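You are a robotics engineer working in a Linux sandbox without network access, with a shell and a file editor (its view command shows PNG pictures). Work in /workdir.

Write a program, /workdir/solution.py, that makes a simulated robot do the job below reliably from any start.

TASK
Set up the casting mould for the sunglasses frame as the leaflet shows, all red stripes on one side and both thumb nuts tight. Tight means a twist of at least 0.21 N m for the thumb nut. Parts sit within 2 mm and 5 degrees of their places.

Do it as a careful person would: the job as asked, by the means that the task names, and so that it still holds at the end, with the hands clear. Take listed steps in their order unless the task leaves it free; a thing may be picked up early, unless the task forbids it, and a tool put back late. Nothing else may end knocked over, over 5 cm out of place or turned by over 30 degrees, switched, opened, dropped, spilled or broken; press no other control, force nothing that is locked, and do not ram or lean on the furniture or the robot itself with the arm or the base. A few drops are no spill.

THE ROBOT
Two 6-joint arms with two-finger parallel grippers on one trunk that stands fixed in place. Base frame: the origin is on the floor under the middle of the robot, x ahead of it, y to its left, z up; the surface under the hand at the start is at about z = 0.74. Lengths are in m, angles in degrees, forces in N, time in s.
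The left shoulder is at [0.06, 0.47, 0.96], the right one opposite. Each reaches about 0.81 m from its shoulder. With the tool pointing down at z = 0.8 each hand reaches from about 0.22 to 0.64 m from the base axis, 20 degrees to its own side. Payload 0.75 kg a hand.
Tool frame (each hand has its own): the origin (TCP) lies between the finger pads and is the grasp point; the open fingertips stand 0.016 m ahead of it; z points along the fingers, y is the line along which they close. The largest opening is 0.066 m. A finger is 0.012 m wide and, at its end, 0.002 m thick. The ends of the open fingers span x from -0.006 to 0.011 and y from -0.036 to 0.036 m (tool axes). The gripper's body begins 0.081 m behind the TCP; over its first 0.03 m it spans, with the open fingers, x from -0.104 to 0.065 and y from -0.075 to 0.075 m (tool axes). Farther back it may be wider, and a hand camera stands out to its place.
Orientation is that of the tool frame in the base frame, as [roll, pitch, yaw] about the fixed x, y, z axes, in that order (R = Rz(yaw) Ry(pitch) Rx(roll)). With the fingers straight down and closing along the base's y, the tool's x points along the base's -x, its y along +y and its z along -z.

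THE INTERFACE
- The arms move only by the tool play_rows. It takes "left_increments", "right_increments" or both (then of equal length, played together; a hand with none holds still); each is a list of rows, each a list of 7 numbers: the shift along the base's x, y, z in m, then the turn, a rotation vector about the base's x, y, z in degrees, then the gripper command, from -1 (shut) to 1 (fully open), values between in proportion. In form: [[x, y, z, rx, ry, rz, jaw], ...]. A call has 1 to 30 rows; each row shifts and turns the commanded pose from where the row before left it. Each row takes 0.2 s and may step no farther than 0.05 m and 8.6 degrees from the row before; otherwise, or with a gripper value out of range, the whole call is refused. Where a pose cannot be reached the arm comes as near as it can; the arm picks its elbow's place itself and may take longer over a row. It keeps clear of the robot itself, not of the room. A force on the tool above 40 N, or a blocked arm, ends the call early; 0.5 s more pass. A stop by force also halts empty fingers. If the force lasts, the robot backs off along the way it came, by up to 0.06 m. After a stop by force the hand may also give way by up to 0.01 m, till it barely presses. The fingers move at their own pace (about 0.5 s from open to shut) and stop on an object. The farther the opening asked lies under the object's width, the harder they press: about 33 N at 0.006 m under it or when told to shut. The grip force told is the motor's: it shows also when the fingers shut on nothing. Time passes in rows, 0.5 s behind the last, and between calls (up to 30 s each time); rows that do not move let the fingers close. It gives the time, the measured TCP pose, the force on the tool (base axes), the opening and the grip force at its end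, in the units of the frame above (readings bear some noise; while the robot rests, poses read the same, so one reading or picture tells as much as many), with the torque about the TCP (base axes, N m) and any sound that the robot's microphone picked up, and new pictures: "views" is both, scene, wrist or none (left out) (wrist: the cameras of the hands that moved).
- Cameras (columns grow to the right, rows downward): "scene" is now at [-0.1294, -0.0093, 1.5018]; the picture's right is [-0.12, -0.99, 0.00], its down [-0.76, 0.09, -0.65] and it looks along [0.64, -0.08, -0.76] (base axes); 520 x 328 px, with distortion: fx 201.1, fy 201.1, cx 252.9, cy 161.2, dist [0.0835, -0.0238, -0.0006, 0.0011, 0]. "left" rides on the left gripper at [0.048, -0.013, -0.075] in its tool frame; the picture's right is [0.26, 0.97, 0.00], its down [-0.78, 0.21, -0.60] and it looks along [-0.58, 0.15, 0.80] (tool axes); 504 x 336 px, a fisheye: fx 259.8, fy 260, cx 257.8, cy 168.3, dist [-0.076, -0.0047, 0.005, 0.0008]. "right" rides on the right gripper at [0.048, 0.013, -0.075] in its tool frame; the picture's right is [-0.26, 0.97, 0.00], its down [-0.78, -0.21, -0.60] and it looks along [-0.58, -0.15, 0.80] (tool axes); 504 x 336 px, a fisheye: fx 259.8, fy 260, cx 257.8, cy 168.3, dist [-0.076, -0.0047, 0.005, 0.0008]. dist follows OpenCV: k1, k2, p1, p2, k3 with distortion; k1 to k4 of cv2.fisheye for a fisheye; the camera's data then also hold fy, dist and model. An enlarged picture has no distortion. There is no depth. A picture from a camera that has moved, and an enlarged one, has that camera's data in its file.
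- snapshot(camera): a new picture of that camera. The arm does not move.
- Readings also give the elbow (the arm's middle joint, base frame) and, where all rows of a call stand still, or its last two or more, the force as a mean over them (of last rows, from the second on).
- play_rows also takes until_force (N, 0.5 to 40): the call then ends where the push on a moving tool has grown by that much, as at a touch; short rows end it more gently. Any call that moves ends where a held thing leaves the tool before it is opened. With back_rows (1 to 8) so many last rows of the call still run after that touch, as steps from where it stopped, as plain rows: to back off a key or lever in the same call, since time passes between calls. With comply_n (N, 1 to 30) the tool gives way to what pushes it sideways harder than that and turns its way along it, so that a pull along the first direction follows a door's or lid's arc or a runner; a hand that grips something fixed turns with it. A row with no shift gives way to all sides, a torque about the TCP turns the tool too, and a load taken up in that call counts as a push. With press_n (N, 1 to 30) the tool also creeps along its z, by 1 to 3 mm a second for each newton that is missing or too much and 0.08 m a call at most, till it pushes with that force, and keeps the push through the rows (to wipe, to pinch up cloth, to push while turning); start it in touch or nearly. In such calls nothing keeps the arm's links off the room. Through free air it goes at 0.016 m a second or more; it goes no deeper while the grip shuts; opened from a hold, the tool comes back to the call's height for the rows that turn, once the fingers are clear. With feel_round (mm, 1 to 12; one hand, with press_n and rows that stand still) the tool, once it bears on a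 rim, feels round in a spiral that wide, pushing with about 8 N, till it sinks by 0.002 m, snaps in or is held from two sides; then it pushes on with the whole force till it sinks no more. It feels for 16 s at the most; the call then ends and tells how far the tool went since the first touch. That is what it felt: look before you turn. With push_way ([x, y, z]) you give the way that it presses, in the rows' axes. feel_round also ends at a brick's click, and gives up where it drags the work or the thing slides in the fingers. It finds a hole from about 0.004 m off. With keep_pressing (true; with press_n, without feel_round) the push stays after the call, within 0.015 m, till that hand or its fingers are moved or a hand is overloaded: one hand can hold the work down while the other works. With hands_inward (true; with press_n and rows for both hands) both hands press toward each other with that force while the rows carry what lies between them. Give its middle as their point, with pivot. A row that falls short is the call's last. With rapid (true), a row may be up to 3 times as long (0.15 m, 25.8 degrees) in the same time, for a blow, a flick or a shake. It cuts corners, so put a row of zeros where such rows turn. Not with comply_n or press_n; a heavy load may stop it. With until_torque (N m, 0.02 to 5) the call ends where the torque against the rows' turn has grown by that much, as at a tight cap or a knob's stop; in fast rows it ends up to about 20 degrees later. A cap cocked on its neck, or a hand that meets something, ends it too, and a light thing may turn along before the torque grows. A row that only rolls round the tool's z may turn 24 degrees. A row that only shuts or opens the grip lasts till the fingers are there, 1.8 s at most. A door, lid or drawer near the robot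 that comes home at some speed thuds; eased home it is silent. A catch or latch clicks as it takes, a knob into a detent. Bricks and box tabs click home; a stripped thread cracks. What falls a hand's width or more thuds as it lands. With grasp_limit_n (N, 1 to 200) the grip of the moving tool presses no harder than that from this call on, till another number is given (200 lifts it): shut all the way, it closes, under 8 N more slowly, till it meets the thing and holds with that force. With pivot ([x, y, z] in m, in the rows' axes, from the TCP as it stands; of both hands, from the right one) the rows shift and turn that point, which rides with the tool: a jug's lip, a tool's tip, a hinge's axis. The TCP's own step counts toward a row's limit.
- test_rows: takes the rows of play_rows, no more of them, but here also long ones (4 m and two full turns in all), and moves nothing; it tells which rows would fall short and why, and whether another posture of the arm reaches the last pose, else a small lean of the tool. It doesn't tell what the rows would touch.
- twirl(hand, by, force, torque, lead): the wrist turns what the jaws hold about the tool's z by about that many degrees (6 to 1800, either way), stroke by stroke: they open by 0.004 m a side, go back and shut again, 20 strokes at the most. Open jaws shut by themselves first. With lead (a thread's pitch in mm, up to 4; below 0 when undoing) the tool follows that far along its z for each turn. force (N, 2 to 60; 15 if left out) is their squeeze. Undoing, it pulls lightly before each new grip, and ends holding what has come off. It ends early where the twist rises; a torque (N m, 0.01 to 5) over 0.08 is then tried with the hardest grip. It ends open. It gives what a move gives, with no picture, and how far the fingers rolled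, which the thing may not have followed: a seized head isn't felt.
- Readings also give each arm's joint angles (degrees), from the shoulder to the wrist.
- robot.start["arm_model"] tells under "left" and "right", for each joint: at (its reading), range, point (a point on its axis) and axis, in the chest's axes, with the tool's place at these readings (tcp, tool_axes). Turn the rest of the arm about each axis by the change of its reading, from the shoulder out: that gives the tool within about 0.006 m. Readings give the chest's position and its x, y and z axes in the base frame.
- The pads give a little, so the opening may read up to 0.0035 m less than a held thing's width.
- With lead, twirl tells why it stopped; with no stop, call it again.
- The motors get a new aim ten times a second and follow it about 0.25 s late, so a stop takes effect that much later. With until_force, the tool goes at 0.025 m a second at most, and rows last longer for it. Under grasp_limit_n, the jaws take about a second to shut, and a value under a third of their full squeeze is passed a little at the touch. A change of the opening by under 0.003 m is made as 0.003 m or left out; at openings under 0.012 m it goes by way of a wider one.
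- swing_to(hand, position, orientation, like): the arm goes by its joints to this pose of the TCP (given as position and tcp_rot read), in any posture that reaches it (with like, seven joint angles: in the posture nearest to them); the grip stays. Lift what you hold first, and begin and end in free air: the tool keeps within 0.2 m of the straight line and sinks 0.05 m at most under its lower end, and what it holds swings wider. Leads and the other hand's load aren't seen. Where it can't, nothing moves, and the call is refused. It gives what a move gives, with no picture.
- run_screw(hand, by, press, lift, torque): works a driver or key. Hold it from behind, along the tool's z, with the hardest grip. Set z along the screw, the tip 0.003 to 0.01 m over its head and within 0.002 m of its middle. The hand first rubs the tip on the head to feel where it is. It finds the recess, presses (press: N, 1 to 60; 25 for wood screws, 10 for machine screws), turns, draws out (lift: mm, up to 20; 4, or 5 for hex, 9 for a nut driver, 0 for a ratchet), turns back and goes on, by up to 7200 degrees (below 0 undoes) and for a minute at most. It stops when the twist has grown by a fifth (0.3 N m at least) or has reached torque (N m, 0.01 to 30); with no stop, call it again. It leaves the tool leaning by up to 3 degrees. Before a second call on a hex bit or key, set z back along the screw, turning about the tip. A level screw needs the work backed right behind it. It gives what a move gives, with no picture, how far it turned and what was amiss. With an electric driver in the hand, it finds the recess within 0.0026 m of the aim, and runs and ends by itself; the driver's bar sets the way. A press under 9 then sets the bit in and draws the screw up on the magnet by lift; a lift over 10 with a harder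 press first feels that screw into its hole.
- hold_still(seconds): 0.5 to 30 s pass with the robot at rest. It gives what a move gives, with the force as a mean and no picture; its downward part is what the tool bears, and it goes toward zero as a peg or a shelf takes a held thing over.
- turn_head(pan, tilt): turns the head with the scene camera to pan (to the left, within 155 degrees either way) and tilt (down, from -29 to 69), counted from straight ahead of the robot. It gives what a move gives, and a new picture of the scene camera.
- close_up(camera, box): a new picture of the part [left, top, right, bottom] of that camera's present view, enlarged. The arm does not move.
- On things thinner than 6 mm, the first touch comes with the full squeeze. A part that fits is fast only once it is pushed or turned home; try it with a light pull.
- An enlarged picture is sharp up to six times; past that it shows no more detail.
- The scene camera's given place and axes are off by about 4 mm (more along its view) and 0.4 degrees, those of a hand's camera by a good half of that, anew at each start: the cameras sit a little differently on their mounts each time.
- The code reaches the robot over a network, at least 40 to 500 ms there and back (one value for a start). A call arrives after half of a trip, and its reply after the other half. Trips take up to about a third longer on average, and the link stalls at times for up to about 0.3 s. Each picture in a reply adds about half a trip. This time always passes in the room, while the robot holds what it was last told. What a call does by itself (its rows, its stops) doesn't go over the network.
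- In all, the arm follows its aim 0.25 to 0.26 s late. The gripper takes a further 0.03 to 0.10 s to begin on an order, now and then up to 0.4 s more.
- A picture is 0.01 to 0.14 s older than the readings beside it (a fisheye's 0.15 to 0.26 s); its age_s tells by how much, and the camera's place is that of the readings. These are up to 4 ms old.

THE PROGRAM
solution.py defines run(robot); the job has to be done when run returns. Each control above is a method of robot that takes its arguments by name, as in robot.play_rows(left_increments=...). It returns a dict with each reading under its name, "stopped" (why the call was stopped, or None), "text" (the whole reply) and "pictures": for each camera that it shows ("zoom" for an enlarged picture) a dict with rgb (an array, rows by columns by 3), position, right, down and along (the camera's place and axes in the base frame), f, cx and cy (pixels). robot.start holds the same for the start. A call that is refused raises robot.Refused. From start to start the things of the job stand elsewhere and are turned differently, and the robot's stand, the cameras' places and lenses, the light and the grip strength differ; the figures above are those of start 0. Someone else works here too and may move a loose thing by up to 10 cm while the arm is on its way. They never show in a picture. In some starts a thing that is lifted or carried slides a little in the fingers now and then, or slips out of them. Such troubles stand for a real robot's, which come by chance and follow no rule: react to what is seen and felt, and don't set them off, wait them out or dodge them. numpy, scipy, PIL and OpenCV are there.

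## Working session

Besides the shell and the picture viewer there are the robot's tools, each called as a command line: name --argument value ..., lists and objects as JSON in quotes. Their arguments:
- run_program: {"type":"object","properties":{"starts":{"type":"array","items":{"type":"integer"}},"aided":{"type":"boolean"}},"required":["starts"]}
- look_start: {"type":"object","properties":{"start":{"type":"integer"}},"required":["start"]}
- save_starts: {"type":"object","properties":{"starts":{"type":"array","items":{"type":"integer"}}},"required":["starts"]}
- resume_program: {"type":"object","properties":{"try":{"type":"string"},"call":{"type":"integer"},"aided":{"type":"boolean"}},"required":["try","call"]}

Start 0 reads:
time: 0.0
left_position: [0.2896, 0.0183, 1.0423]
left_tcp_rot: [179.2, -0.4, 179.9]
left_contact_force: [-0.6, 1.1, -1.5]
left_ft_torque: [-0.03, -0.02, 0.02]
left_width: 0.066
left_grasp_force: 0.1
left_joint angles: [63.1, 34.0, 0.0, 43.1, 0.0, 103.7, 62.9]
left_elbow: [0.1581, 0.2762, 1.1751]
right_position: [0.4423, -0.389, 1.0594]
right_tcp_rot: [-179.8, -0.6, -179.9]
right_contact_force: [0.2, -0.9, -1.5]
right_ft_torque: [-0.05, -0.01, -0.01]
right_width: 0.066
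right_grasp_force: 0.1
right_joint angles: [12.0, 6.5, 0.0, 82.0, -0.1, 92.1, 11.9]
right_elbow: [0.151, -0.451, 1.251]
chest position: [-0.0, 0.0001, 0.9601]
chest axes: [[1.0, 0.0, 0.0], [0.0, 1.0, 0.0], [0.0, 0.0, 1.0]]
head pan, tilt: [-6.8, 49.6]
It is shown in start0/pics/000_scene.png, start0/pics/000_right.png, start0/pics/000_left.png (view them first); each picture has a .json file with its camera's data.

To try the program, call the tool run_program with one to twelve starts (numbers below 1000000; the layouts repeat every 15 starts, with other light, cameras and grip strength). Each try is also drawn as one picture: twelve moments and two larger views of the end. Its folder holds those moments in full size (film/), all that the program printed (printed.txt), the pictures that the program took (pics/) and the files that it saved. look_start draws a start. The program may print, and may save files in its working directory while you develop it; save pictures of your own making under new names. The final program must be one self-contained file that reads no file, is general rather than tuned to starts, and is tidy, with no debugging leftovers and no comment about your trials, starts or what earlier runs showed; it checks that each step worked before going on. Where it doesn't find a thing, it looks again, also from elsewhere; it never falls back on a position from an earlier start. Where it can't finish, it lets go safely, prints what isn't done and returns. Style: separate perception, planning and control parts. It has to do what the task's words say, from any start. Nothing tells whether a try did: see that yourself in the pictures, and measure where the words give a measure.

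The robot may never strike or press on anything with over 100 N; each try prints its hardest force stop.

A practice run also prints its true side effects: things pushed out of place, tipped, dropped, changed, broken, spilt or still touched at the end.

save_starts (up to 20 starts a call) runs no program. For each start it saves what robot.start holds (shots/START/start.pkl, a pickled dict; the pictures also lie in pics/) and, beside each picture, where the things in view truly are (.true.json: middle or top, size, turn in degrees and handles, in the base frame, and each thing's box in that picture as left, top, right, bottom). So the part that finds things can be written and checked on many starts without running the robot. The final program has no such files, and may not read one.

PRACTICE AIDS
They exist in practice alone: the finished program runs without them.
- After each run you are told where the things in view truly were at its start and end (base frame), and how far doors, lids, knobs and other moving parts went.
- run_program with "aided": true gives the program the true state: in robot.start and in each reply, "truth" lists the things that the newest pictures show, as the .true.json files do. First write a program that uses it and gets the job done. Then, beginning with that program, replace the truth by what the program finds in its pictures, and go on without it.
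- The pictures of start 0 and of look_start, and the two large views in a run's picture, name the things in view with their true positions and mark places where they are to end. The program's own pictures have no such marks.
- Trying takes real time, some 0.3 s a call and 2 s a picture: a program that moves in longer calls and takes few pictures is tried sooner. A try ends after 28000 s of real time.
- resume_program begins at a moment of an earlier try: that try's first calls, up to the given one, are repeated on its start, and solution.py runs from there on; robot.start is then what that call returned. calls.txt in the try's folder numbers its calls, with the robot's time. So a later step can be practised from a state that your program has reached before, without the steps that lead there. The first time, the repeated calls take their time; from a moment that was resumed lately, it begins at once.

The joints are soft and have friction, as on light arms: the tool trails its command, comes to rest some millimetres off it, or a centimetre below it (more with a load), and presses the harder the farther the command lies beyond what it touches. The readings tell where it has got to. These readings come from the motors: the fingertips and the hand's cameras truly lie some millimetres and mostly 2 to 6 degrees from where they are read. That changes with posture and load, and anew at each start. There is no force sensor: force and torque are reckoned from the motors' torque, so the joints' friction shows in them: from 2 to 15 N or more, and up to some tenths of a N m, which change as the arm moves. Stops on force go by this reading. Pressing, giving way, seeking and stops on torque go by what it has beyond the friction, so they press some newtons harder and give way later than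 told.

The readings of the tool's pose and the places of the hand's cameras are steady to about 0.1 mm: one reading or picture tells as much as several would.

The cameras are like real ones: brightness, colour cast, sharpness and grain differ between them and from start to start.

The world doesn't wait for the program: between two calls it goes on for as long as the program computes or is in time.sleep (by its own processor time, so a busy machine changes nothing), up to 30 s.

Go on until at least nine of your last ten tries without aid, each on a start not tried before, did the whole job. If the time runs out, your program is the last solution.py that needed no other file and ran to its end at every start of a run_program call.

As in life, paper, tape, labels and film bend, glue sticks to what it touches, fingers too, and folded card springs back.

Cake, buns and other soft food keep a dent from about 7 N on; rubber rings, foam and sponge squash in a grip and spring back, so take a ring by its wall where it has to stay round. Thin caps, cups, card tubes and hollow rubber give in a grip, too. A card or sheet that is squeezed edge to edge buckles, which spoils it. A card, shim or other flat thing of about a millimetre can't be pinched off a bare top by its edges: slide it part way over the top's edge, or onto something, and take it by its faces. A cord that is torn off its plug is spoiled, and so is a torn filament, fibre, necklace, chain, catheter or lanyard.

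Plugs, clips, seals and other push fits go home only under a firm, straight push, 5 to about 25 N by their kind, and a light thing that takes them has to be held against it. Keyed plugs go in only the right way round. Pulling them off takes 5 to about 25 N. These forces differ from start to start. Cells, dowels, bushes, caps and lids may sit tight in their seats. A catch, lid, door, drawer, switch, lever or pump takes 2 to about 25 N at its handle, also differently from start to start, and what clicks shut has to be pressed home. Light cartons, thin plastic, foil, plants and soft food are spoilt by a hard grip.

```bash
cd /workdir; ls -laR . | head -50; nproc; free -g; python3 -c "import cv2, scipy, numpy; print(cv2.__version__, scipy.__version__, numpy.__version__)"; pip list 2>/dev/null
```

```text
.:
total 16
drwxr-xr-x  4 agent agent 4096 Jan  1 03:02 .
drwxr-xr-x 22 root  root  4096 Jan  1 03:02 ..
drwxr-xr-x  2 agent agent 4096 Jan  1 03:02 pics
drwxr-xr-x  3 agent agent 4096 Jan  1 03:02 start0

./pics:
total 8
drwxr-xr-x 2 agent agent 4096 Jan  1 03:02 .
drwxr-xr-x 4 agent agent 4096 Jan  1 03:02 ..

./start0:
total 12
drwxr-xr-x 3 agent agent 4096 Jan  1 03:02 .
drwxr-xr-x 4 agent agent 4096 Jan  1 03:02 ..
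drwxr-xr-x 2 agent agent 4096 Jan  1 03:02 pics

./start0/pics:
total 724
drwxr-xr-x 2 agent agent   4096 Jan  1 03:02 .
drwxr-xr-x 3 agent agent   4096 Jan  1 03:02 ..
-rw-r--r-- 1 agent agent    272 Jan  1  1970 000_left.json
-rw-r--r-- 1 agent agent 255478 Jan  1  1970 000_left.png
-rw-r--r-- 1 agent agent    276 Jan  1  1970 000_right.json
-rw-r--r-- 1 agent agent 220312 Jan  1  1970 000_right.png
-rw-r--r-- 1 agent agent    279 Jan  1  1970 000_scene.json
-rw-r--r-- 1 agent agent 240910 Jan  1  1970 000_scene.png
2
               total        used        free      shared  buff/cache   available
Mem:               3           0           3           0           0           3
Swap:              0           0           0
4.12.0 1.16.1 2.3.5
```

View /workdir/start0/pics/000_scene.png

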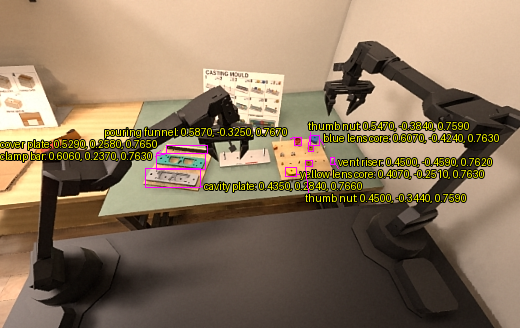

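View /workdir/start0/pics/000_right.png

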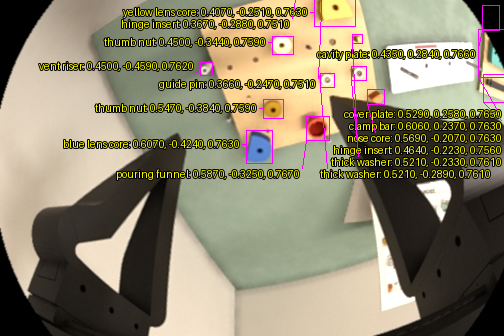

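View /workdir/start0/pics/000_left.png

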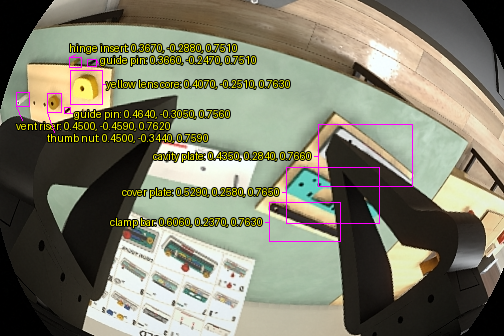

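save_starts --starts '[0,1,2,3,4,5,6,7,8,9,10,11,12,13,14]'

```text
shots/0: start.pkl, pics/000_scene.true.json, pics/000_right.true.json, pics/000_left.true.json
shots/1: start.pkl, pics/000_scene.true.json, pics/000_right.true.json, pics/000_left.true.json
shots/2: start.pkl, pics/000_scene.true.json, pics/000_right.true.json, pics/000_left.true.json
shots/3: start.pkl, pics/000_scene.true.json, pics/000_right.true.json, pics/000_left.true.json
shots/4: start.pkl, pics/000_scene.true.json, pics/000_right.true.json, pics/000_left.true.json
shots/5: start.pkl, pics/000_scene.true.json, pics/000_right.true.json, pics/000_left.true.json
shots/6: start.pkl, pics/000_scene.true.json, pics/000_right.true.json, pics/000_left.true.json
shots/7: start.pkl, pics/000_scene.true.json, pics/000_right.true.json, pics/000_left.true.json
shots/8: start.pkl, pics/000_scene.true.json, pics/000_right.true.json, pics/000_left.true.json
shots/9: start.pkl, pics/000_scene.true.json, pics/000_right.true.json, pics/000_left.true.json
shots/10: start.pkl, pics/000_scene.true.json, pics/000_right.true.json, pics/000_left.true.json
shots/11: start.pkl, pics/000_scene.true.json, pics/000_right.true.json, pics/000_left.true.json
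shots/12: start.pkl, pics/000_scene.true.json, pics/000_right.true.json, pics/000_left.true.json
shots/13: start.pkl, pics/000_scene.true.json, pics/000_right.true.json, pics/000_left.true.json
shots/14: start.pkl, pics/000_scene.true.json, pics/000_right.true.json, pics/000_left.true.json
```

```bash
cd /workdir; cat start0/pics/*.json; ls -R shots | head -30; cat shots/0/pics/*scene.true.json
```

```text
{"position": [0.2422, 0.0049, 1.1176], "right": [-0.255, 0.9668, 0.0146], "down": [0.7799, 0.1968, 0.5941], "along": [0.5716, 0.1629, -0.8042], "f": 259.8, "cx": 257.8, "cy": 168.3, "fy": 260.0, "dist": [-0.076, -0.0047, 0.005, 0.0008], "model": "fisheye", "age_s": 0.234}{"position": [0.3944, -0.3765, 1.1348], "right": [0.2543, 0.9671, -0.0073], "down": [0.7824, -0.2012, 0.5895], "along": [0.5686, -0.1556, -0.8077], "f": 259.8, "cx": 257.8, "cy": 168.3, "fy": 260.0, "dist": [-0.076, -0.0047, 0.005, 0.0008], "model": "fisheye", "age_s": 0.241}{"position": [-0.1294, -0.0093, 1.5018], "right": [-0.1185, -0.9929, 0.0], "down": [-0.756, 0.0903, -0.6483], "along": [0.6437, -0.0769, -0.7614], "f": 201.1, "cx": 252.9, "cy": 161.2, "fy": 201.1, "dist": [0.0835, -0.0238, -0.0006, 0.0011, 0], "model": "radial", "age_s": 0.094}shots:
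0
1
10
11
12
13
14
2
3
4
5
6
7
8
9

shots/0:
pics
start.pkl

shots/0/pics:
000_left.json
000_left.png
000_left.true.json
000_right.json
000_right.png
000_right.true.json
000_scene.json
000_scene.png
{"time_s": 0.0, "things": [{"name": "cavity plate", "centre": [0.435, 0.284, 0.766], "size": [0.224, 0.06, 0.014], "yaw": -105.0, "tilt": 0, "foot_top_z": [0.759, 0.773], "box": [145, 168, 200, 187]}, {"name": "cover plate", "centre": [0.529, 0.258, 0.765], "size": [0.224, 0.06, 0.012], "yaw": -105.0, "tilt": 0, "foot_top_z": [0.759, 0.771], "box": [156, 153, 205, 169]}, {"name": "clamp bar", "centre": [0.606, 0.237, 0.763], "size": [0.22, 0.018, 0.008], "yaw": -105.0, "tilt": 0, "foot_top_z": [0.759, 0.767], "box": [166, 145, 207, 153]}, {"name": "blue lens core", "centre": [0.607, -0.424, 0.763], "size": [0.05, 0.038, 0.022], "yaw": 152.0, "tilt": 0, "foot_top_z": [0.752, 0.774], "box": [310, 135, 319, 145]}, {"name": "yellow lens core", "centre": [0.407, -0.251, 0.763], "size": [0.05, 0.038, 0.022], "yaw": -90.0, "tilt": 0, "foot_top_z": [0.752, 0.774], "box": [285, 167, 296, 176]}, {"name": "nose core", "centre": [0.569, -0.207, 0.763], "size": [0.017, 0.02, 0.022], "yaw": 34.0, "tilt": 0, "foot_top_z": [0.752, 0.774]}, {"name": "hinge insert", "centre": [0.464, -0.223, 0.756], "size": [0.006, 0.01, 0.022], "yaw": -90.0, "tilt": 0, "foot_top_z": [0.745, 0.767]}, {"name": "guide pin", "centre": [0.464, -0.305, 0.756], "size": [0.006, 0.006, 0.022], "yaw": -90.0, "tilt": 0, "foot_top_z": [0.745, 0.767]}, {"name": "thick washer", "centre": [0.521, -0.233, 0.761], "size": [0.02, 0.02, 0.005], "yaw": -90.0, "tilt": 0, "foot_top_z": [0.759, 0.764]}, {"name": "hinge insert", "centre": [0.367, -0.288, 0.751], "size": [0.006, 0.01, 0.022], "yaw": -149.0, "tilt": 0, "foot_top_z": [0.74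, 0.762]}, {"name": "guide pin", "centre": [0.366, -0.247, 0.751], "size": [0.006, 0.006, 0.022], "yaw": -177.0, "tilt": 0, "foot_top_z": [0.74, 0.762]}, {"name": "thick washer", "centre": [0.521, -0.289, 0.761], "size": [0.02, 0.02, 0.005], "yaw": -90.0, "tilt": 0, "foot_top_z": [0.759, 0.764]}, {"name": "vent riser", "centre": [0.45, -0.459, 0.762], "size": [0.012, 0.012, 0.045], "yaw": -7.0, "tilt": 0, "foot_top_z": [0.74, 0.785], "box": [330, 157, 334, 164]}, {"name": "pouring funnel", "centre": [0.587, -0.325, 0.767], "size": [0.034, 0.034, 0.045], "yaw": -90.0, "tilt": 0, "foot_top_z": [0.745, 0.79], "box": [294, 137, 301, 145]}, {"name": "thumb nut", "centre": [0.547, -0.384, 0.759], "size": [0.028, 0.028, 0.015], "yaw": 96.0, "tilt": 0, "foot_top_z": [0.752, 0.767], "box": [308, 145, 313, 151]}, {"name": "thumb nut", "centre": [0.45, -0.344, 0.759], "size": [0.028, 0.028, 0.015], "yaw": -130.0, "tilt": 0, "foot_top_z": [0.752, 0.767], "box": [305, 160, 312, 166]}]}
```

```bash
cd /workdir; python3 -c "
import pickle, json
s=pickle.load(open('shots/0/start.pkl','rb'))
for k,v in s.items():
    if k=='pictures':
        for c,p in v.items(): print(c,{a:(b if a!='rgb' else b.shape) for a,b in p.items()})
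    else: print(k, v)
"
python3 -c "
import json,glob
for i in range(15):
    names={}
    for c in ['scene','left','right']:
        d=json.load(open(f'/workdir/shots/{i}/pics/000_{c}.true.json'))
        for t in d['things']:
            names[(t['name'],tuple(t['centre']))]=t
    print('START',i)
    for k,t in names.items():
        print('   ',t['name'],t['centre'],t['yaw'],t['tilt'],t['foot_top_z'], {a:b for a,b in t.items() if a not in ('name','centre','yaw','tilt','foot_top_z','size','box')} or '')
" | head -120
```

```text
stopped None
text time: 0.0
left_position: [0.2896, 0.0183, 1.0423]
left_tcp_rot: [179.2, -0.4, 179.9]
left_contact_force: [-0.6, 1.1, -1.5]
left_ft_torque: [-0.03, -0.02, 0.02]
left_width: 0.066
left_grasp_force: 0.1
left_joint angles: [63.1, 34.0, 0.0, 43.1, 0.0, 103.7, 62.9]
left_elbow: [0.1581, 0.2762, 1.1751]
right_position: [0.4423, -0.389, 1.0594]
right_tcp_rot: [-179.8, -0.6, -179.9]
right_contact_force: [0.2, -0.9, -1.5]
right_ft_torque: [-0.05, -0.01, -0.01]
right_width: 0.066
right_grasp_force: 0.1
right_joint angles: [12.0, 6.5, 0.0, 82.0, -0.1, 92.1, 11.9]
right_elbow: [0.151, -0.451, 1.251]
chest position: [-0.0, 0.0001, 0.9601]
chest axes: [[1.0, 0.0, 0.0], [0.0, 1.0, 0.0], [0.0, 0.0, 1.0]]
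head pan, tilt: [-6.8, 49.6]
time 0.0
left_position [0.2896, 0.0183, 1.0423]
left_tcp_rot [179.2, -0.4, 179.9]
left_contact_force [-0.6, 1.1, -1.5]
left_ft_torque [-0.03, -0.02, 0.02]
left_width 0.066
left_grasp_force 0.1
left_joint angles [63.1, 34.0, 0.0, 43.1, 0.0, 103.7, 62.9]
left_elbow [0.1581, 0.2762, 1.1751]
right_position [0.4423, -0.389, 1.0594]
right_tcp_rot [-179.8, -0.6, -179.9]
right_contact_force [0.2, -0.9, -1.5]
right_ft_torque [-0.05, -0.01, -0.01]
right_width 0.066
right_grasp_force 0.1
right_joint angles [12.0, 6.5, 0.0, 82.0, -0.1, 92.1, 11.9]
right_elbow [0.151, -0.451, 1.251]
chest position [-0.0, 0.0001, 0.9601]
chest axes [[1.0, 0.0, 0.0], [0.0, 1.0, 0.0], [0.0, 0.0, 1.0]]
head pan, tilt [-6.8, 49.6]
scene {'position': array([-0.1294, -0.0093,  1.5018]), 'right': array([-0.1185, -0.9929,  0.    ]), 'down': array([-0.756 ,  0.0903, -0.6483]), 'along': array([ 0.6437, -0.0769, -0.7614]), 'f': 201.1, 'cx': 252.9, 'cy': 161.2, 'fy': 201.1, 'dist': array([ 0.0835, -0.0238, -0.0006,  0.0011,  0.    ]), 'model': 'radial', 'age_s': 0.094, 'rgb': (328, 520, 3)}
right {'position': array([ 0.3944, -0.3765,  1.1348]), 'right': array([ 0.2543,  0.9671, -0.0073]), 'down': array([ 0.7824, -0.2012,  0.5895]), 'along': array([ 0.5686, -0.1556, -0.8077]), 'f': 259.8, 'cx': 257.8, 'cy': 168.3, 'fy': 260.0, 'dist': array([-0.076 , -0.0047,  0.005 ,  0.0008]), 'model': 'fisheye', 'age_s': 0.241, 'rgb': (336, 504, 3)}
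left {'position': array([0.2422, 0.0049, 1.1176]), 'right': array([-0.255 ,  0.9668,  0.0146]), 'down': array([0.7799, 0.1968, 0.5941]), 'along': array([ 0.5716,  0.1629, -0.8042]), 'f': 259.8, 'cx': 257.8, 'cy': 168.3, 'fy': 260.0, 'dist': array([-0.076 , -0.0047,  0.005 ,  0.0008]), 'model': 'fisheye', 'age_s': 0.234, 'rgb': (336, 504, 3)}
arm_model {'left': {'at': [63.07, 34.04, 0.0, 43.14, 0.01, 103.72, 62.92], 'range': [[-175.0, 175.0], [-104.0, 70.0], [0.0, 0.0], [2.0, 178.0], [-175.0, 175.0], [-105.0, 126.0], [-175.0, 175.0]], 'point': [[0.06, 0.47, -0.048], [0.06, 0.47, 0.0], [0.06, 0.47, 0.0], [0.1584, 0.2763, 0.2152], [0.2468, 0.1024, 0.2596], [0.2909, 0.0155, 0.2818], [0.2902, 0.0169, 0.1771]], 'axis': [[0.0, 0.0, -1.0], [0.8915, 0.453, 0.0], [0.0, 0.0, 0.0], [0.8915, 0.453, 0.0], [-0.4417, 0.8693, -0.2218], [0.8915, 0.4529, -0.0002], [0.0073, -0.0139, 0.9999]], 'slides': [False, False, False, False, False, False, False], 'tcp': [0.2896, 0.0183, 0.0821], 'tool_axes': [[-1.0, 0.0017, 0.0065], [0.0018, 0.9999, 0.0139], [-0.0065, 0.0139, -0.9999]]}, 'right': {'at': [11.98, 6.51, 0.0, 82.03, -0.1, 92.13, 11.86], 'range': [[-175.0, 175.0], [-104.0, 70.0], [0.0, 0.0], [2.0, 178.0], [-175.0, 175.0], [-105.0, 126.0], [-175.0, 175.0]], 'point': [[0.06, -0.47, -0.0481], [0.06, -0.47, 0.0], [0.06, -0.47, 0.0], [0.1511, -0.4507, 0.2913], [0.3467, -0.4092, 0.2964], [0.4445, -0.3884, 0.299], [0.4433, -0.3889, 0.1942]], 'axis': [[0.0, 0.0, 1.0], [-0.2075, 0.9782, 0.0], [0.0, 0.0, 0.0], [-0.2075, 0.9782, 0.0], [0.9779, 0.2075, 0.0255], [-0.2075, 0.9782, -0.0017], [-0.0111, -0.0041, -0.9999]], 'slides': [False, False, False, False, False, False, False], 'tcp': [0.4424, -0.3892, 0.0992], 'tool_axes': [[-0.9999, -0.0011, 0.0103], [-0.0012, 1.0, -0.0041], [-0.0103, -0.0041, -0.9999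]]}}
START 0
    cavity plate [0.435, 0.284, 0.766] -105.0 0 [0.759, 0.773] 
    cover plate [0.529, 0.258, 0.765] -105.0 0 [0.759, 0.771] 
    clamp bar [0.606, 0.237, 0.763] -105.0 0 [0.759, 0.767] 
    blue lens core [0.607, -0.424, 0.763] 152.0 0 [0.752, 0.774] 
    yellow lens core [0.407, -0.251, 0.763] -90.0 0 [0.752, 0.774] 
    nose core [0.569, -0.207, 0.763] 34.0 0 [0.752, 0.774] 
    hinge insert [0.464, -0.223, 0.756] -90.0 0 [0.745, 0.767] 
    guide pin [0.464, -0.305, 0.756] -90.0 0 [0.745, 0.767] 
    thick washer [0.521, -0.233, 0.761] -90.0 0 [0.759, 0.764] 
    hinge insert [0.367, -0.288, 0.751] -149.0 0 [0.74, 0.762] 
    guide pin [0.366, -0.247, 0.751] -177.0 0 [0.74, 0.762] 
    thick washer [0.521, -0.289, 0.761] -90.0 0 [0.759, 0.764] 
    vent riser [0.45, -0.459, 0.762] -7.0 0 [0.74, 0.785] 
    pouring funnel [0.587, -0.325, 0.767] -90.0 0 [0.745, 0.79] 
    thumb nut [0.547, -0.384, 0.759] 96.0 0 [0.752, 0.767] 
    thumb nut [0.45, -0.344, 0.759] -130.0 0 [0.752, 0.767] 
START 1
    cavity plate [0.354, 0.198, 0.766] -97.0 0 [0.759, 0.773] 
    cover plate [0.45, 0.187, 0.765] -97.0 0 [0.759, 0.771] 
    clamp bar [0.53, 0.178, 0.763] -97.0 0 [0.759, 0.767] 
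    blue lens core [0.423, -0.496, 0.763] -104.0 0 [0.752, 0.774] 
    yellow lens core [0.343, -0.264, 0.763] -126.0 0 [0.752, 0.774] 
    nose core [0.33, -0.366, 0.763] 4.0 0 [0.752, 0.774] 
    hinge insert [0.435, -0.231, 0.745] 38.0 90 [0.74, 0.75] 
    core pin [0.478, -0.506, 0.751] 45.0 48 [0.738, 0.765] 
    vent riser [0.537, -0.297, 0.767] -90.0 0 [0.745, 0.79] 
    hinge insert [0.402, -0.242, 0.751] -98.0 0 [0.74, 0.762] 
    guide pin [0.414, -0.396, 0.756] -90.0 0 [0.745, 0.767] 
    core pin [0.378, -0.506, 0.752] 75.0 45 [0.739, 0.765] 
    thick washer [0.471, -0.339, 0.761] -90.0 0 [0.759, 0.764] 
    vent riser [0.583, -0.452, 0.762] -39.0 0 [0.74, 0.785] 
    pouring funnel [0.583, -0.336, 0.762] -70.0 0 [0.74, 0.785] 
    thumb nut [0.549, -0.497, 0.759] -156.0 0 [0.752, 0.767] 
START 2
    cavity plate [0.392, 0.245, 0.766] -82.0 0 [0.759, 0.773] 
    cover plate [0.488, 0.258, 0.765] -82.0 0 [0.759, 0.771] 
    clamp bar [0.567, 0.27, 0.763] -82.0 0 [0.759, 0.767] 
    blue lens core [0.343, -0.399, 0.763] 93.0 0 [0.752, 0.774] 
    yellow lens core [0.343, -0.272, 0.763] 87.0 0 [0.752, 0.774] 
    nose core [0.537, -0.201, 0.763] -86.0 0 [0.752, 0.774] 
    hinge insert [0.34, -0.193, 0.751] -75.0 0 [0.74, 0.762] 
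    thick washer [0.471, -0.233, 0.761] -90.0 0 [0.759, 0.764] 
    vent riser [0.537, -0.247, 0.767] -90.0 0 [0.745, 0.79] 
    hinge insert [0.388, -0.191, 0.751] 104.0 0 [0.74, 0.762] 
    guide pin [0.458, -0.455, 0.751] -149.0 0 [0.74, 0.762] 
    core pin [0.414, -0.428, 0.759] -90.0 0 [0.745, 0.773] 
    thick washer [0.471, -0.289, 0.761] -90.0 0 [0.759, 0.764] 
    vent riser [0.597, -0.454, 0.746] -96.0 90 [0.74, 0.752] 
    pouring funnel [0.537, -0.325, 0.767] -90.0 0 [0.745, 0.79] 
    thumb nut [0.547, -0.381, 0.759] 4.0 0 [0.752, 0.767] 
START 3
    cavity plate [0.506, 0.233, 0.766] -91.0 0 [0.759, 0.773] 
    cover plate [0.603, 0.232, 0.765] -91.0 0 [0.759, 0.771] 
    clamp bar [0.683, 0.231, 0.763] -91.0 0 [0.759, 0.767] 
    blue lens core [0.474, -0.376, 0.763] 35.0 0 [0.752, 0.774] 
    yellow lens core [0.462, -0.251, 0.763] -90.0 0 [0.752, 0.774] 
    nose core [0.498, -0.409, 0.763] -137.0 0 [0.752, 0.774] 
    hinge insert [0.493, -0.19, 0.751] -125.0 0 [0.74, 0.762] 
    core pin [0.502, -0.458, 0.754] -30.0 0 [0.74, 0.768] 
    thick washer [0.576, -0.233, 0.761] -90.0 0 [0.759, 0.764] 
    vent riser [0.696, -0.193, 0.762] -26.0 0 [0.74, 0.785] 
    hinge insert [0.519, -0.264, 0.756] -90.0 0 [0.745, 0.767] 
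    core pin [0.713, -0.242, 0.754] 163.0 0 [0.74, 0.768] 
    thick washer [0.576, -0.289, 0.761] -90.0 0 [0.759, 0.764] 
    vent riser [0.553, -0.457, 0.762] -153.0 0 [0.74, 0.785] 
    pouring funnel [0.642, -0.325, 0.767] -90.0 0 [0.745, 0.79] 
    thumb nut [0.554, -0.35, 0.759] 36.0 0 [0.752, 0.767] 
START 4
    cavity plate [0.385, 0.23, 0.766] -79.0 0 [0.759, 0.773] 
    cover plate [0.481, 0.248, 0.765] -79.0 0 [0.759, 0.771] 
    clamp bar [0.559, 0.262, 0.763] -79.0 0 [0.759, 0.767] 
    blue lens core [0.328, -0.384, 0.763] -33.0 0 [0.752, 0.774] 
    yellow lens core [0.328, -0.248, 0.763] 110.0 0 [0.752, 0.774] 
    nose core [0.427, -0.344, 0.763] -124.0 0 [0.752, 0.774] 
    hinge insert [0.478, -0.454, 0.751] -88.0 0 [0.74, 0.762] 
    guide pin [0.319, -0.308, 0.751] -27.0 0 [0.74, 0.762] 
    core pin [0.409, -0.191, 0.754] -17.0 0 [0.74, 0.768] 
    thick washer [0.471, -0.233, 0.761] -90.0 0 [0.759, 0.764] 
    hinge insert [0.514, -0.19, 0.751] -13.0 0 [0.74, 0.762] 
    core pin [0.347, -0.456, 0.754] -44.0 0 [0.74, 0.768] 
    thick washer [0.471, -0.289, 0.761] -90.0 0 [0.759, 0.764] 
    vent riser [0.597, -0.338, 0.746] -90.0 90 [0.738, 0.754] 
    pouring funnel [0.537, -0.325, 0.767] -90.0 0 [0.745, 0.79] 
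    thumb nut [0.426, -0.266, 0.759] -29.0 0 [0.752, 0.767] 
START 5
    cavity plate [0.424, 0.258, 0.766] -100.0 0 [0.759, 0.773] 
    cover plate [0.519, 0.242, 0.765] -100.0 0 [0.759, 0.771] 
    clamp bar [0.598, 0.228, 0.763] -100.0 0 [0.759, 0.767] 
    blue lens core [0.364, -0.425, 0.76] 65.0 22 [0.739, 0.78] 
    yellow lens core [0.405, -0.236, 0.763] 31.0 0 [0.752, 0.774] 
    nose core [0.499, -0.481, 0.747] 152.0 90 [0.736, 0.757] 
    hinge insert [0.365, -0.325, 0.751] -17.0 0 [0.74, 0.762] 
    core pin [0.464, -0.387, 0.759] -90.0 0 [0.745, 0.773] 
    thick washer [0.521, -0.233, 0.761] -90.0 0 [0.759, 0.764] 
    vent riser [0.554, -0.19, 0.762] -87.0 0 [0.74, 0.785] 
    hinge insert [0.486, -0.191, 0.751] -115.0 0 [0.74, 0.762] 
    core pin [0.558, -0.457, 0.754] 21.0 0 [0.74, 0.768] 
    vent riser [0.587, -0.403, 0.767] -90.0 0 [0.745, 0.79] 
    pouring funnel [0.633, -0.313, 0.762] -157.0 0 [0.74, 0.785] 
    thumb nut [0.634, -0.388, 0.752] -115.0 51 [0.732, 0.772] 
    thumb nut [0.517, -0.375, 0.759] 10.0 0 [0.752, 0.767] 
START 6
    cavity plate [0.369, 0.177, 0.766] -66.0 0 [0.759, 0.773] 
    cover plate [0.457, 0.217, 0.765] -66.0 0 [0.759, 0.771] 
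    clamp bar [0.53, 0.249, 0.763] -66.0 0 [0.759, 0.767] 
    blue lens core [0.378, -0.372, 0.763] -143.0 0 [0.752, 0.774] 
    yellow lens core [0.352, -0.266, 0.763] -141.0 0 [0.752, 0.774] 
    nose core [0.55, -0.42, 0.763] 111.0 0 [0.752, 0.774] 
    hinge insert [0.414, -0.273, 0.756] -90.0 0 [0.745, 0.767] 
    thick washer [0.471, -0.283, 0.761] -90.0 0 [0.759, 0.764] 
    vent riser [0.508, -0.23, 0.754] -162.0 59 [0.735, 0.773] 
    hinge insert [0.315, -0.353, 0.751] 174.0 0 [0.74, 0.762] 
    core pin [0.326, -0.506, 0.751] 135.0 48 [0.738, 0.765] 
    thick washer [0.471, -0.339, 0.761] -90.0 0 [0.759, 0.764] 
    vent riser [0.537, -0.453, 0.767] -90.0 0 [0.745, 0.79] 
    pouring funnel [0.605, -0.349, 0.752] 95.0 70 [0.726, 0.778] 
    thumb nut [0.416, -0.478, 0.759] 26.0 0 [0.752, 0.767] 
    thumb nut [0.584, -0.476, 0.752] 109.0 49 [0.733, 0.771] 
START 7Exception ignored on flushing sys.stdout:
BrokenPipeError: [Errno 32] Broken pipe
```

look_start --start 1

```text
time: 0.0
left_position: [0.2852, -0.0495, 0.9525]
left_tcp_rot: [179.3, -0.4, 179.9]
left_contact_force: [-0.8, 2.8, -2.3]
left_ft_torque: [-0.07, -0.06, 0.01]
left_width: 0.066
left_grasp_force: 0.0
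left_joint angles: [66.5, 52.5, 0.0, 26.7, 0.1, 101.7, 66.4]
left_elbow: [0.1689, 0.218, 1.0961]
right_position: [0.3176, -0.427, 1.0234]
right_tcp_rot: [-179.9, -0.5, -179.9]
right_contact_force: [0.7, -0.1, -0.2]
right_ft_torque: [0.02, -0.05, -0.02]
right_width: 0.066
right_grasp_force: 0.1
right_joint angles: [9.6, -17.7, 0.0, 115.5, 0.0, 82.7, 9.4]
right_elbow: [0.026, -0.4758, 1.264]
chest position: [-0.0002, -0.0002, 0.9599]
chest axes: [[1.0, 0.0, 0.0], [0.0, 1.0, 0.0], [0.0, 0.0, 1.0]]
head pan, tilt: [-0.5, 46.2]
pictures: runs/002_start1/pics/000_scene.png, runs/002_start1/pics/000_right.png, runs/002_start1/pics/000_left.png
```

View /workdir/runs/002_start1/pics/000_scene.png

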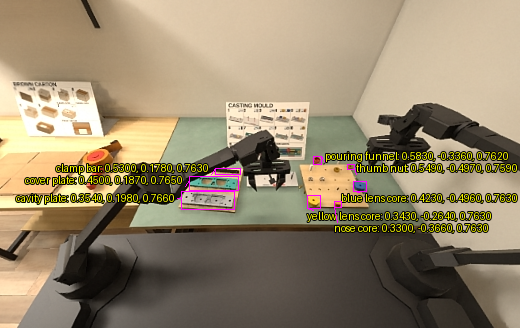

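```bash
cd /workdir; ls -R runs; cat > solution.py <<'EOF'
import numpy as np
from PIL import Image
def run(robot):
    def save(r,cam,name):
        Image.fromarray(r['pictures'][cam]['rgb']).save(name)
    r=robot.start
    # lift/move hands out of the way
    rows=[[0,0.04,0.005,0,0,0,1]]*8
    r=robot.play_rows(left_increments=rows, right_increments=[[-0.01,-0.01,0.005,0,0,0,1]]*8, views='both')
    print(r['text'])
    for i,box in enumerate([[195,60,295,135],[200,62,245,100],[240,62,290,100],[200,92,245,130],[240,92,290,130],[210,135,285,180],[135,135,220,200],[270,125,350,190]]):
        z=robot.close_up(camera='scene',box=box)
        print(z['text'])
        print({k:(v if k!='rgb' else v.shape) for k,v in z['pictures']['zoom'].items()})
EOF
```

```text
runs:
002_start1

runs/002_start1:
pics

runs/002_start1/pics:
000_left.json
000_left.png
000_right.json
000_right.png
000_scene.json
000_scene.png
```

run_program --starts '[0]' --aided true

```text
start 0: the program ran to its end; ended at 3 s after 9 calls; force stops 0; side effects: none; picture: runs/003_start0/film.png
truly, at the start (base frame, m): cavity plate middle [0.435, 0.284, 0.766], turned -105.0 degrees; cover plate middle [0.529, 0.258, 0.765], turned -105.0 degrees; clamp bar middle [0.606, 0.237, 0.763], turned -105.0 degrees; blue lens core middle [0.607, -0.424, 0.763], turned 152.0 degrees; yellow lens core middle [0.407, -0.251, 0.763], turned -90.0 degrees; nose core middle [0.569, -0.207, 0.763], turned 34.0 degrees; hinge insert middle [0.464, -0.223, 0.756], turned -90.0 degrees; guide pin middle [0.464, -0.305, 0.756], turned -90.0 degrees; thick washer middle [0.521, -0.233, 0.761], turned -90.0 degrees; hinge insert middle [0.367, -0.288, 0.751], turned -149.0 degrees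; guide pin middle [0.366, -0.247, 0.751], turned -177.0 degrees; thick washer middle [0.521, -0.289, 0.761], turned -90.0 degrees; vent riser middle [0.45, -0.459, 0.762], turned -7.0 degrees; pouring funnel middle [0.587, -0.325, 0.767], turned -90.0 degrees; thumb nut middle [0.547, -0.384, 0.759], turned 96.0 degrees; thumb nut middle [0.45, -0.344, 0.759], turned -130.0 degrees
truly, at the end (base frame, m): cavity plate middle [0.435, 0.284, 0.766], turned -105.0 degrees; cover plate middle [0.529, 0.258, 0.765], turned -105.0 degrees; clamp bar middle [0.606, 0.237, 0.763], turned -105.0 degrees; blue lens core middle [0.607, -0.424, 0.763], turned 152.0 degrees; yellow lens core middle [0.407, -0.251, 0.763], turned -90.0 degrees; nose core middle [0.569, -0.207, 0.763], turned 34.0 degrees; hinge insert middle [0.464, -0.223, 0.756], turned -90.0 degrees; guide pin middle [0.464, -0.305, 0.756], turned -90.0 degrees; core pin middle [0.543, -0.456, 0.754], turned -118.0 degrees; thick washer middle [0.521, -0.233, 0.761], turned -90.0 degrees; vent riser middle [0.632, -0.25, 0.762], turned -142.0 degrees; hinge insert middle [0.367, -0.288, 0.751], turned -149.0 degrees; guide pin middle [0.366, -0.247, 0.751], turned -177.0 degrees; core pin middle [0.628, -0.306, 0.754], turned -135.0 degrees; thick washer middle [0.521, -0.289, 0.761], turned -90.0 degrees; vent riser middle [0.45, -0.459, 0.762], turned -7.0 degrees
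0, 0.0], [0.0, 0.0, 1.0]]
head pan, tilt: [-6.8, 49.6]
4.47 times; it has an f, cx and cy of its own
{'position': array([-0.1294, -0.0093,  1.5018]), 'right': array([-0.1185, -0.9929,  0.    ]), 'down': array([-0.756 ,  0.0903, -0.6483]), 'along': array([ 0.6437, -0.0768, -0.7614]), 'f': 899.5, 'cx': 295.0, 'cy': 443.6, 'age_s': 0.094, 'rgb': (327, 520, 3)}
8.88 times; it has an f, cx and cy of its own
{'position': array([-0.1294, -0.0093,  1.5018]), 'right': array([-0.1185, -0.9929,  0.    ]), 'down': array([-0.756 ,  0.0903, -0.6483]), 'along': array([ 0.6437, -0.0768, -0.7614]), 'f': 1785.6, 'cx': 526.8, 'cy': 863.9, 'age_s': 0.114, 'rgb': (327, 520, 3)}
8.90 times; it has an f, cx and cy of its own
{'position': array([-0.1294, -0.0093,  1.5018]), 'right': array([-0.1185, -0.9929,  0.    ]), 'down': array([-0.756 ,  0.0903, -0.6483]), 'along': array([ 0.6437, -0.0768, -0.7614]), 'f': 1789.4, 'cx': 154.1, 'cy': 865.8, 'age_s': 0.09, 'rgb': (327, 520, 3)}
8.73 times; it has an f, cx and cy of its own
{'position': array([-0.1294, -0.0093,  1.5018]), 'right': array([-0.1185, -0.9929,  0.    ]), 'down': array([-0.756 ,  0.0903, -0.6483]), 'along': array([ 0.6437, -0.0768, -0.7614]), 'f': 1755.6, 'cx': 523.7, 'cy': 597.7, 'age_s': 0.09, 'rgb': (327, 520, 3)}
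8.75 times; it has an f, cx and cy of its own
{'position': array([-0.1294, -0.0093,  1.5018]), 'right': array([-0.1185, -0.9929,  0.    ]), 'down': array([-0.756 ,  0.0903, -0.6483]), 'along': array([ 0.6437, -0.0769, -0.7614]), 'f': 1759.3, 'cx': 154.8, 'cy': 598.9, 'age_s': 0.089, 'rgb': (327, 520, 3)}
6.95 times; it has an f, cx and cy of its own
{'position': array([-0.1294, -0.0093,  1.5018]), 'right': array([-0.1185, -0.9929,  0.    ]), 'down': array([-0.756 ,  0.0903, -0.6483]), 'along': array([ 0.6437, -0.0769, -0.7614]), 'f': 1398.5, 'cx': 297.5, 'cy': 189.4, 'age_s': 0.089, 'rgb': (327, 520, 3)}
5.06 times; it has an f, cx and cy of its own
{'position': array([-0.1294, -0.0093,  1.5018]), 'right': array([-0.1185, -0.9929,  0.    ]), 'down': array([-0.756 ,  0.0903, -0.6483]), 'along': array([ 0.6437, -0.0769, -0.7614]), 'f': 1017.9, 'cx': 634.6, 'cy': 131.9, 'age_s': 0.109, 'rgb': (327, 520, 3)}
5.05 times; it has an f, cx and cy of its own
{'position': array([-0.1294, -0.0093,  1.5018]), 'right': array([-0.1185, -0.9929,  0.    ]), 'down': array([-0.756 ,  0.0903, -0.6483]), 'along': array([ 0.6437, -0.0769, -0.7614]), 'f': 1015.4, 'cx': -23.5, 'cy': 182.1, 'age_s': 0.085, 'rgb': (327, 520, 3)}
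```

```bash
cd /workdir; ls -R runs/003_start0; cat runs/003_start0/calls.txt
```

```text
runs/003_start0:
calls.txt
film
film.png
pics
printed.txt
solution.py

runs/003_start0/film:
00_0s.png
01_0s.png
02_0s.png
03_2s.png
04_2s.png
05_2s.png
06_2s.png
07_2s.png
08_2s.png
09_3s.png
10_3s.png
11_3s.png

runs/003_start0/pics:
000_left.json
000_left.png
000_right.json
000_right.png
000_scene.json
000_scene.png
001_left.json
001_left.png
001_right.json
001_right.png
001_scene.json
001_scene.png
002_zoom.json
002_zoom.png
003_zoom.json
003_zoom.png
004_zoom.json
004_zoom.png
005_zoom.json
005_zoom.png
006_zoom.json
006_zoom.png
007_zoom.json
007_zoom.png
008_zoom.json
008_zoom.png
009_zoom.json
009_zoom.png
1 2.2 s play_rows
2 2.3 s close_up
3 2.5 s close_up
4 2.6 s close_up
5 2.7 s close_up
6 2.8 s close_up
7 2.9 s close_up
8 3.0 s close_up
9 3.1 s close_up
```

View /workdir/runs/003_start0/film.png

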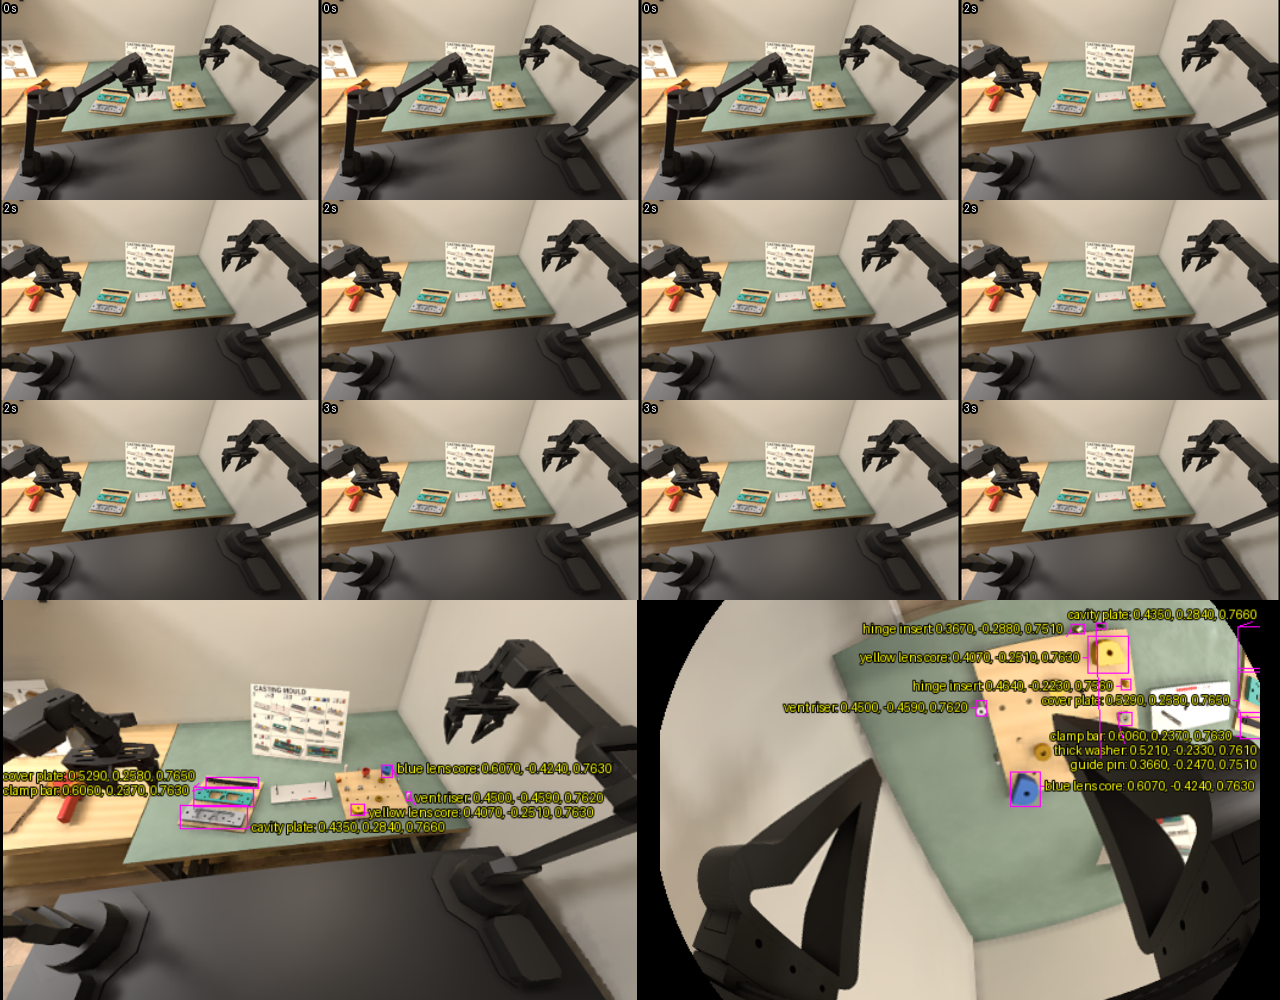

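```bash
cd /workdir; mkdir -p v; cat > mont.py <<'EOF'
import sys
from PIL import Image
def mont(files,out,cols=2,scale=1.0):
    ims=[Image.open(f).convert('RGB') for f in files]
    w=max(i.width for i in ims);h=max(i.height for i in ims)
    rows=(len(ims)+cols-1)//cols
    M=Image.new('RGB',(w*cols,h*rows))
    for k,i in enumerate(ims): M.paste(i,((k%cols)*w,(k//cols)*h))
    if scale!=1: M=M.resize((int(M.width*scale),int(M.height*scale)),Image.LANCZOS)
    M.save(out)
if __name__=='__main__':
    mont(sys.argv[4:],sys.argv[1],int(sys.argv[2]),float(sys.argv[3]))
EOF
P=runs/003_start0/pics; python3 mont.py v/a.png 2 1.4 $P/003_zoom.png $P/004_zoom.png $P/005_zoom.png $P/006_zoom.png;  python3 mont.py v/b.png 2 1.4 $P/002_zoom.png $P/007_zoom.png $P/008_zoom.png $P/009_zoom.png
```

```text
(no output)
```

View /workdir/v/a.png

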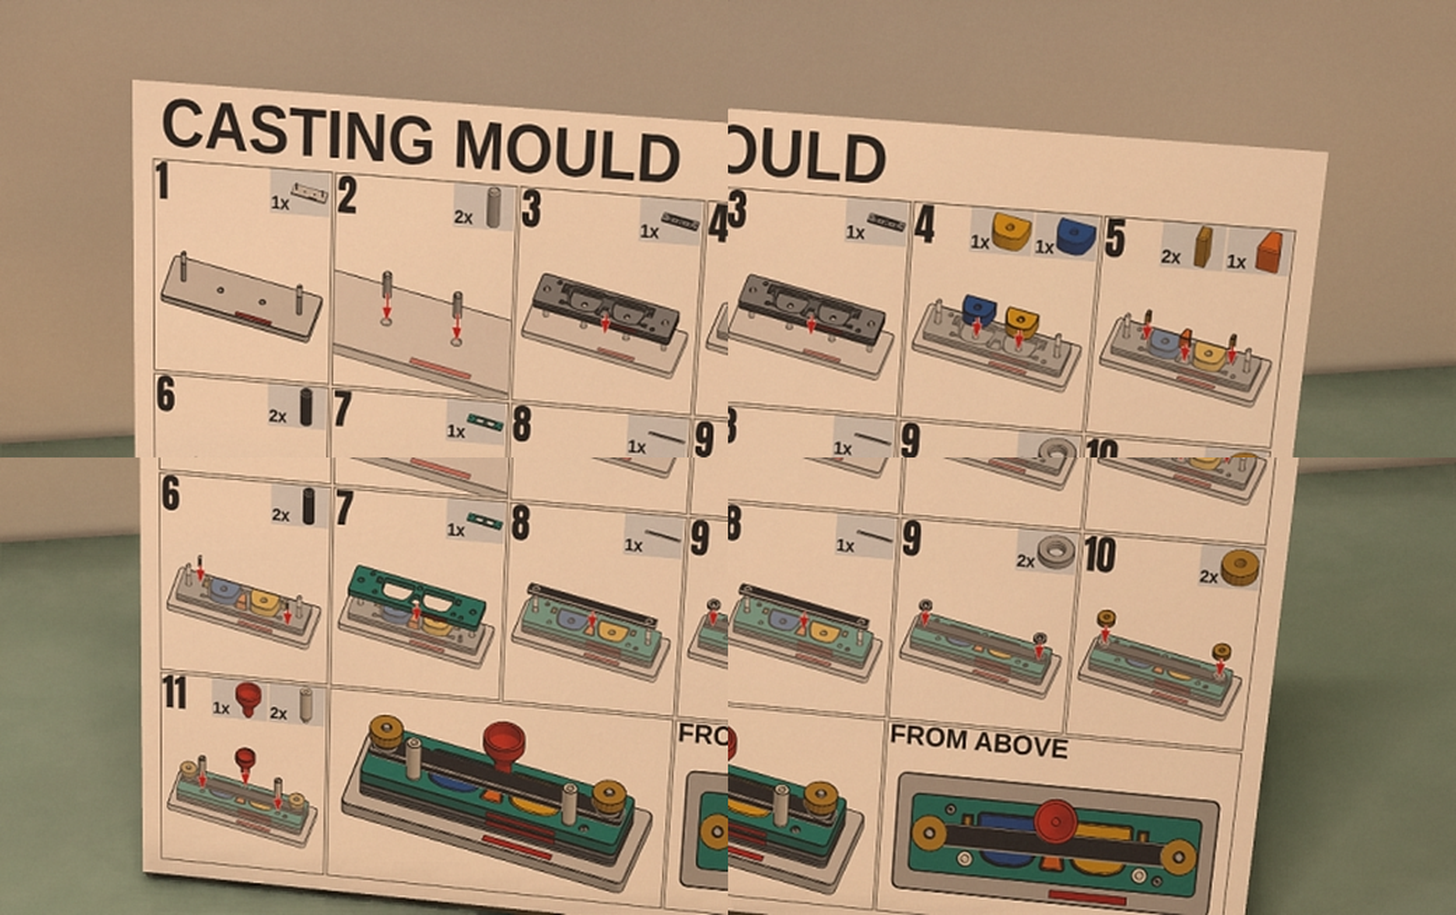

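View /workdir/v/b.png

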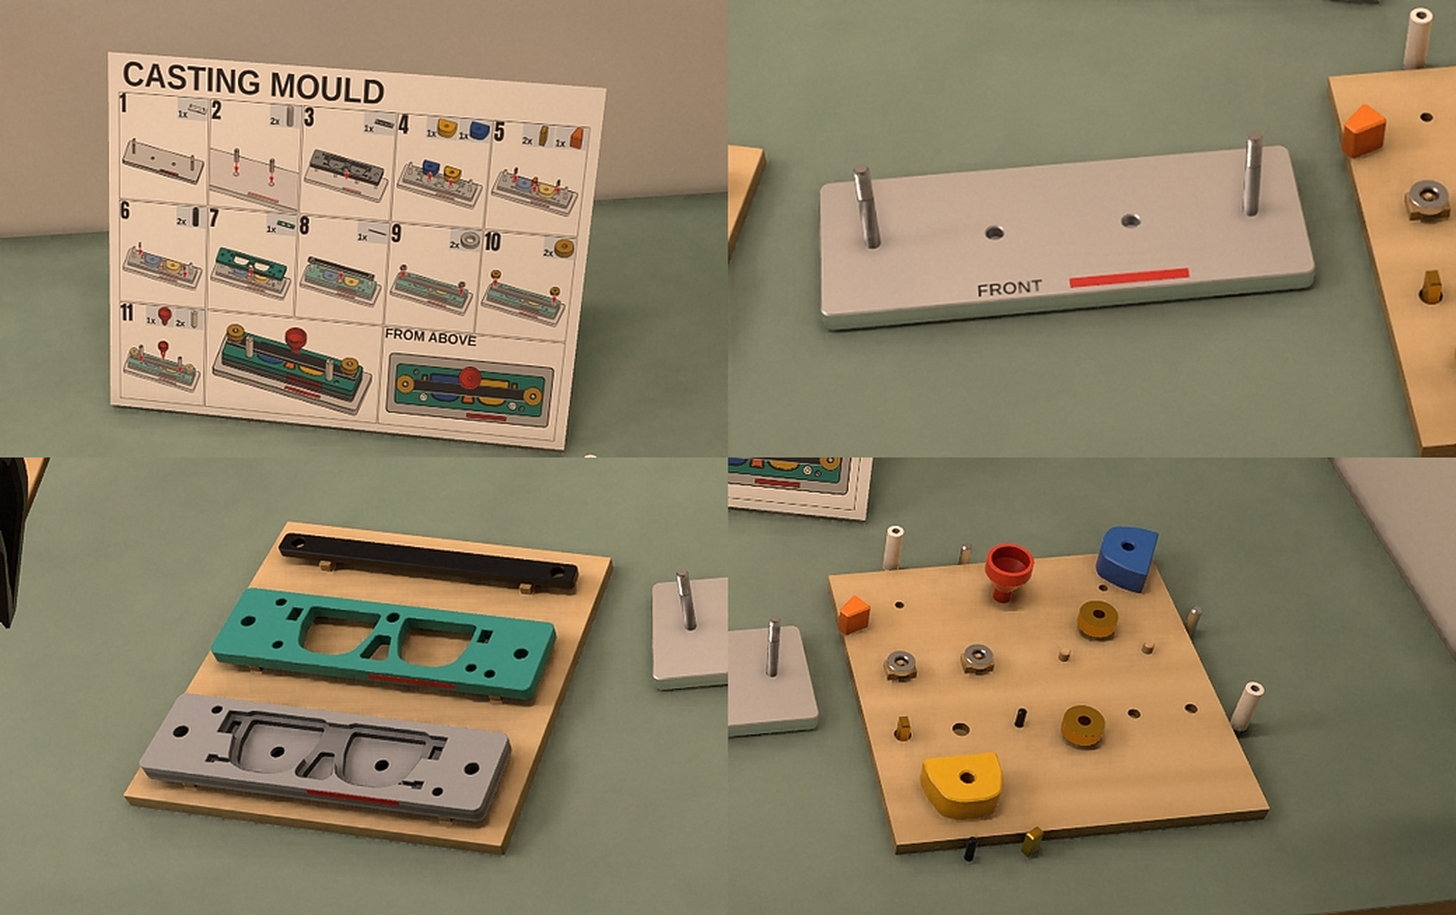

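```bash
cd /workdir; cat > solution.py <<'EOF'
import numpy as np, pickle, json
def run(robot):
    r=robot.start
    L=np.array(r['left_position']);R=np.array(r['right_position'])
    dl=np.array([0.25,0.45,1.10])-L; dr=np.array([0.25,-0.55,1.12])-R
    n=14
    r=robot.play_rows(left_increments=[list(dl/n)+[0,0,0,1]]*n, right_increments=[list(dr/n)+[0,0,0,1]]*n)
    r=robot.turn_head(pan=0,tilt=50)
    out=[r]
    def px(c,P):
        d=np.array(P)-c['position']; z=d@c['along']
        return np.array([c['cx']+c['f']*(d@c['right'])/z, c['cy']+c['f']*(d@c['down'])/z])
    c=r['pictures']['scene']
    for P,w in [((0.48,-0.34,0.75),50),((0.48,0.0,0.75),45),((0.5,0.25,0.75),50)]:
        u,v=px(c,P)
        out.append(robot.close_up(camera='scene',box=[int(u-w),int(v-w*0.63),int(u+w),int(v+w*0.63)]))
    for o in out:
        print(json.dumps(o.get('truth')))
    pickle.dump(out,open('survey.pkl','wb'))
EOF
```

```text
(no output)
```

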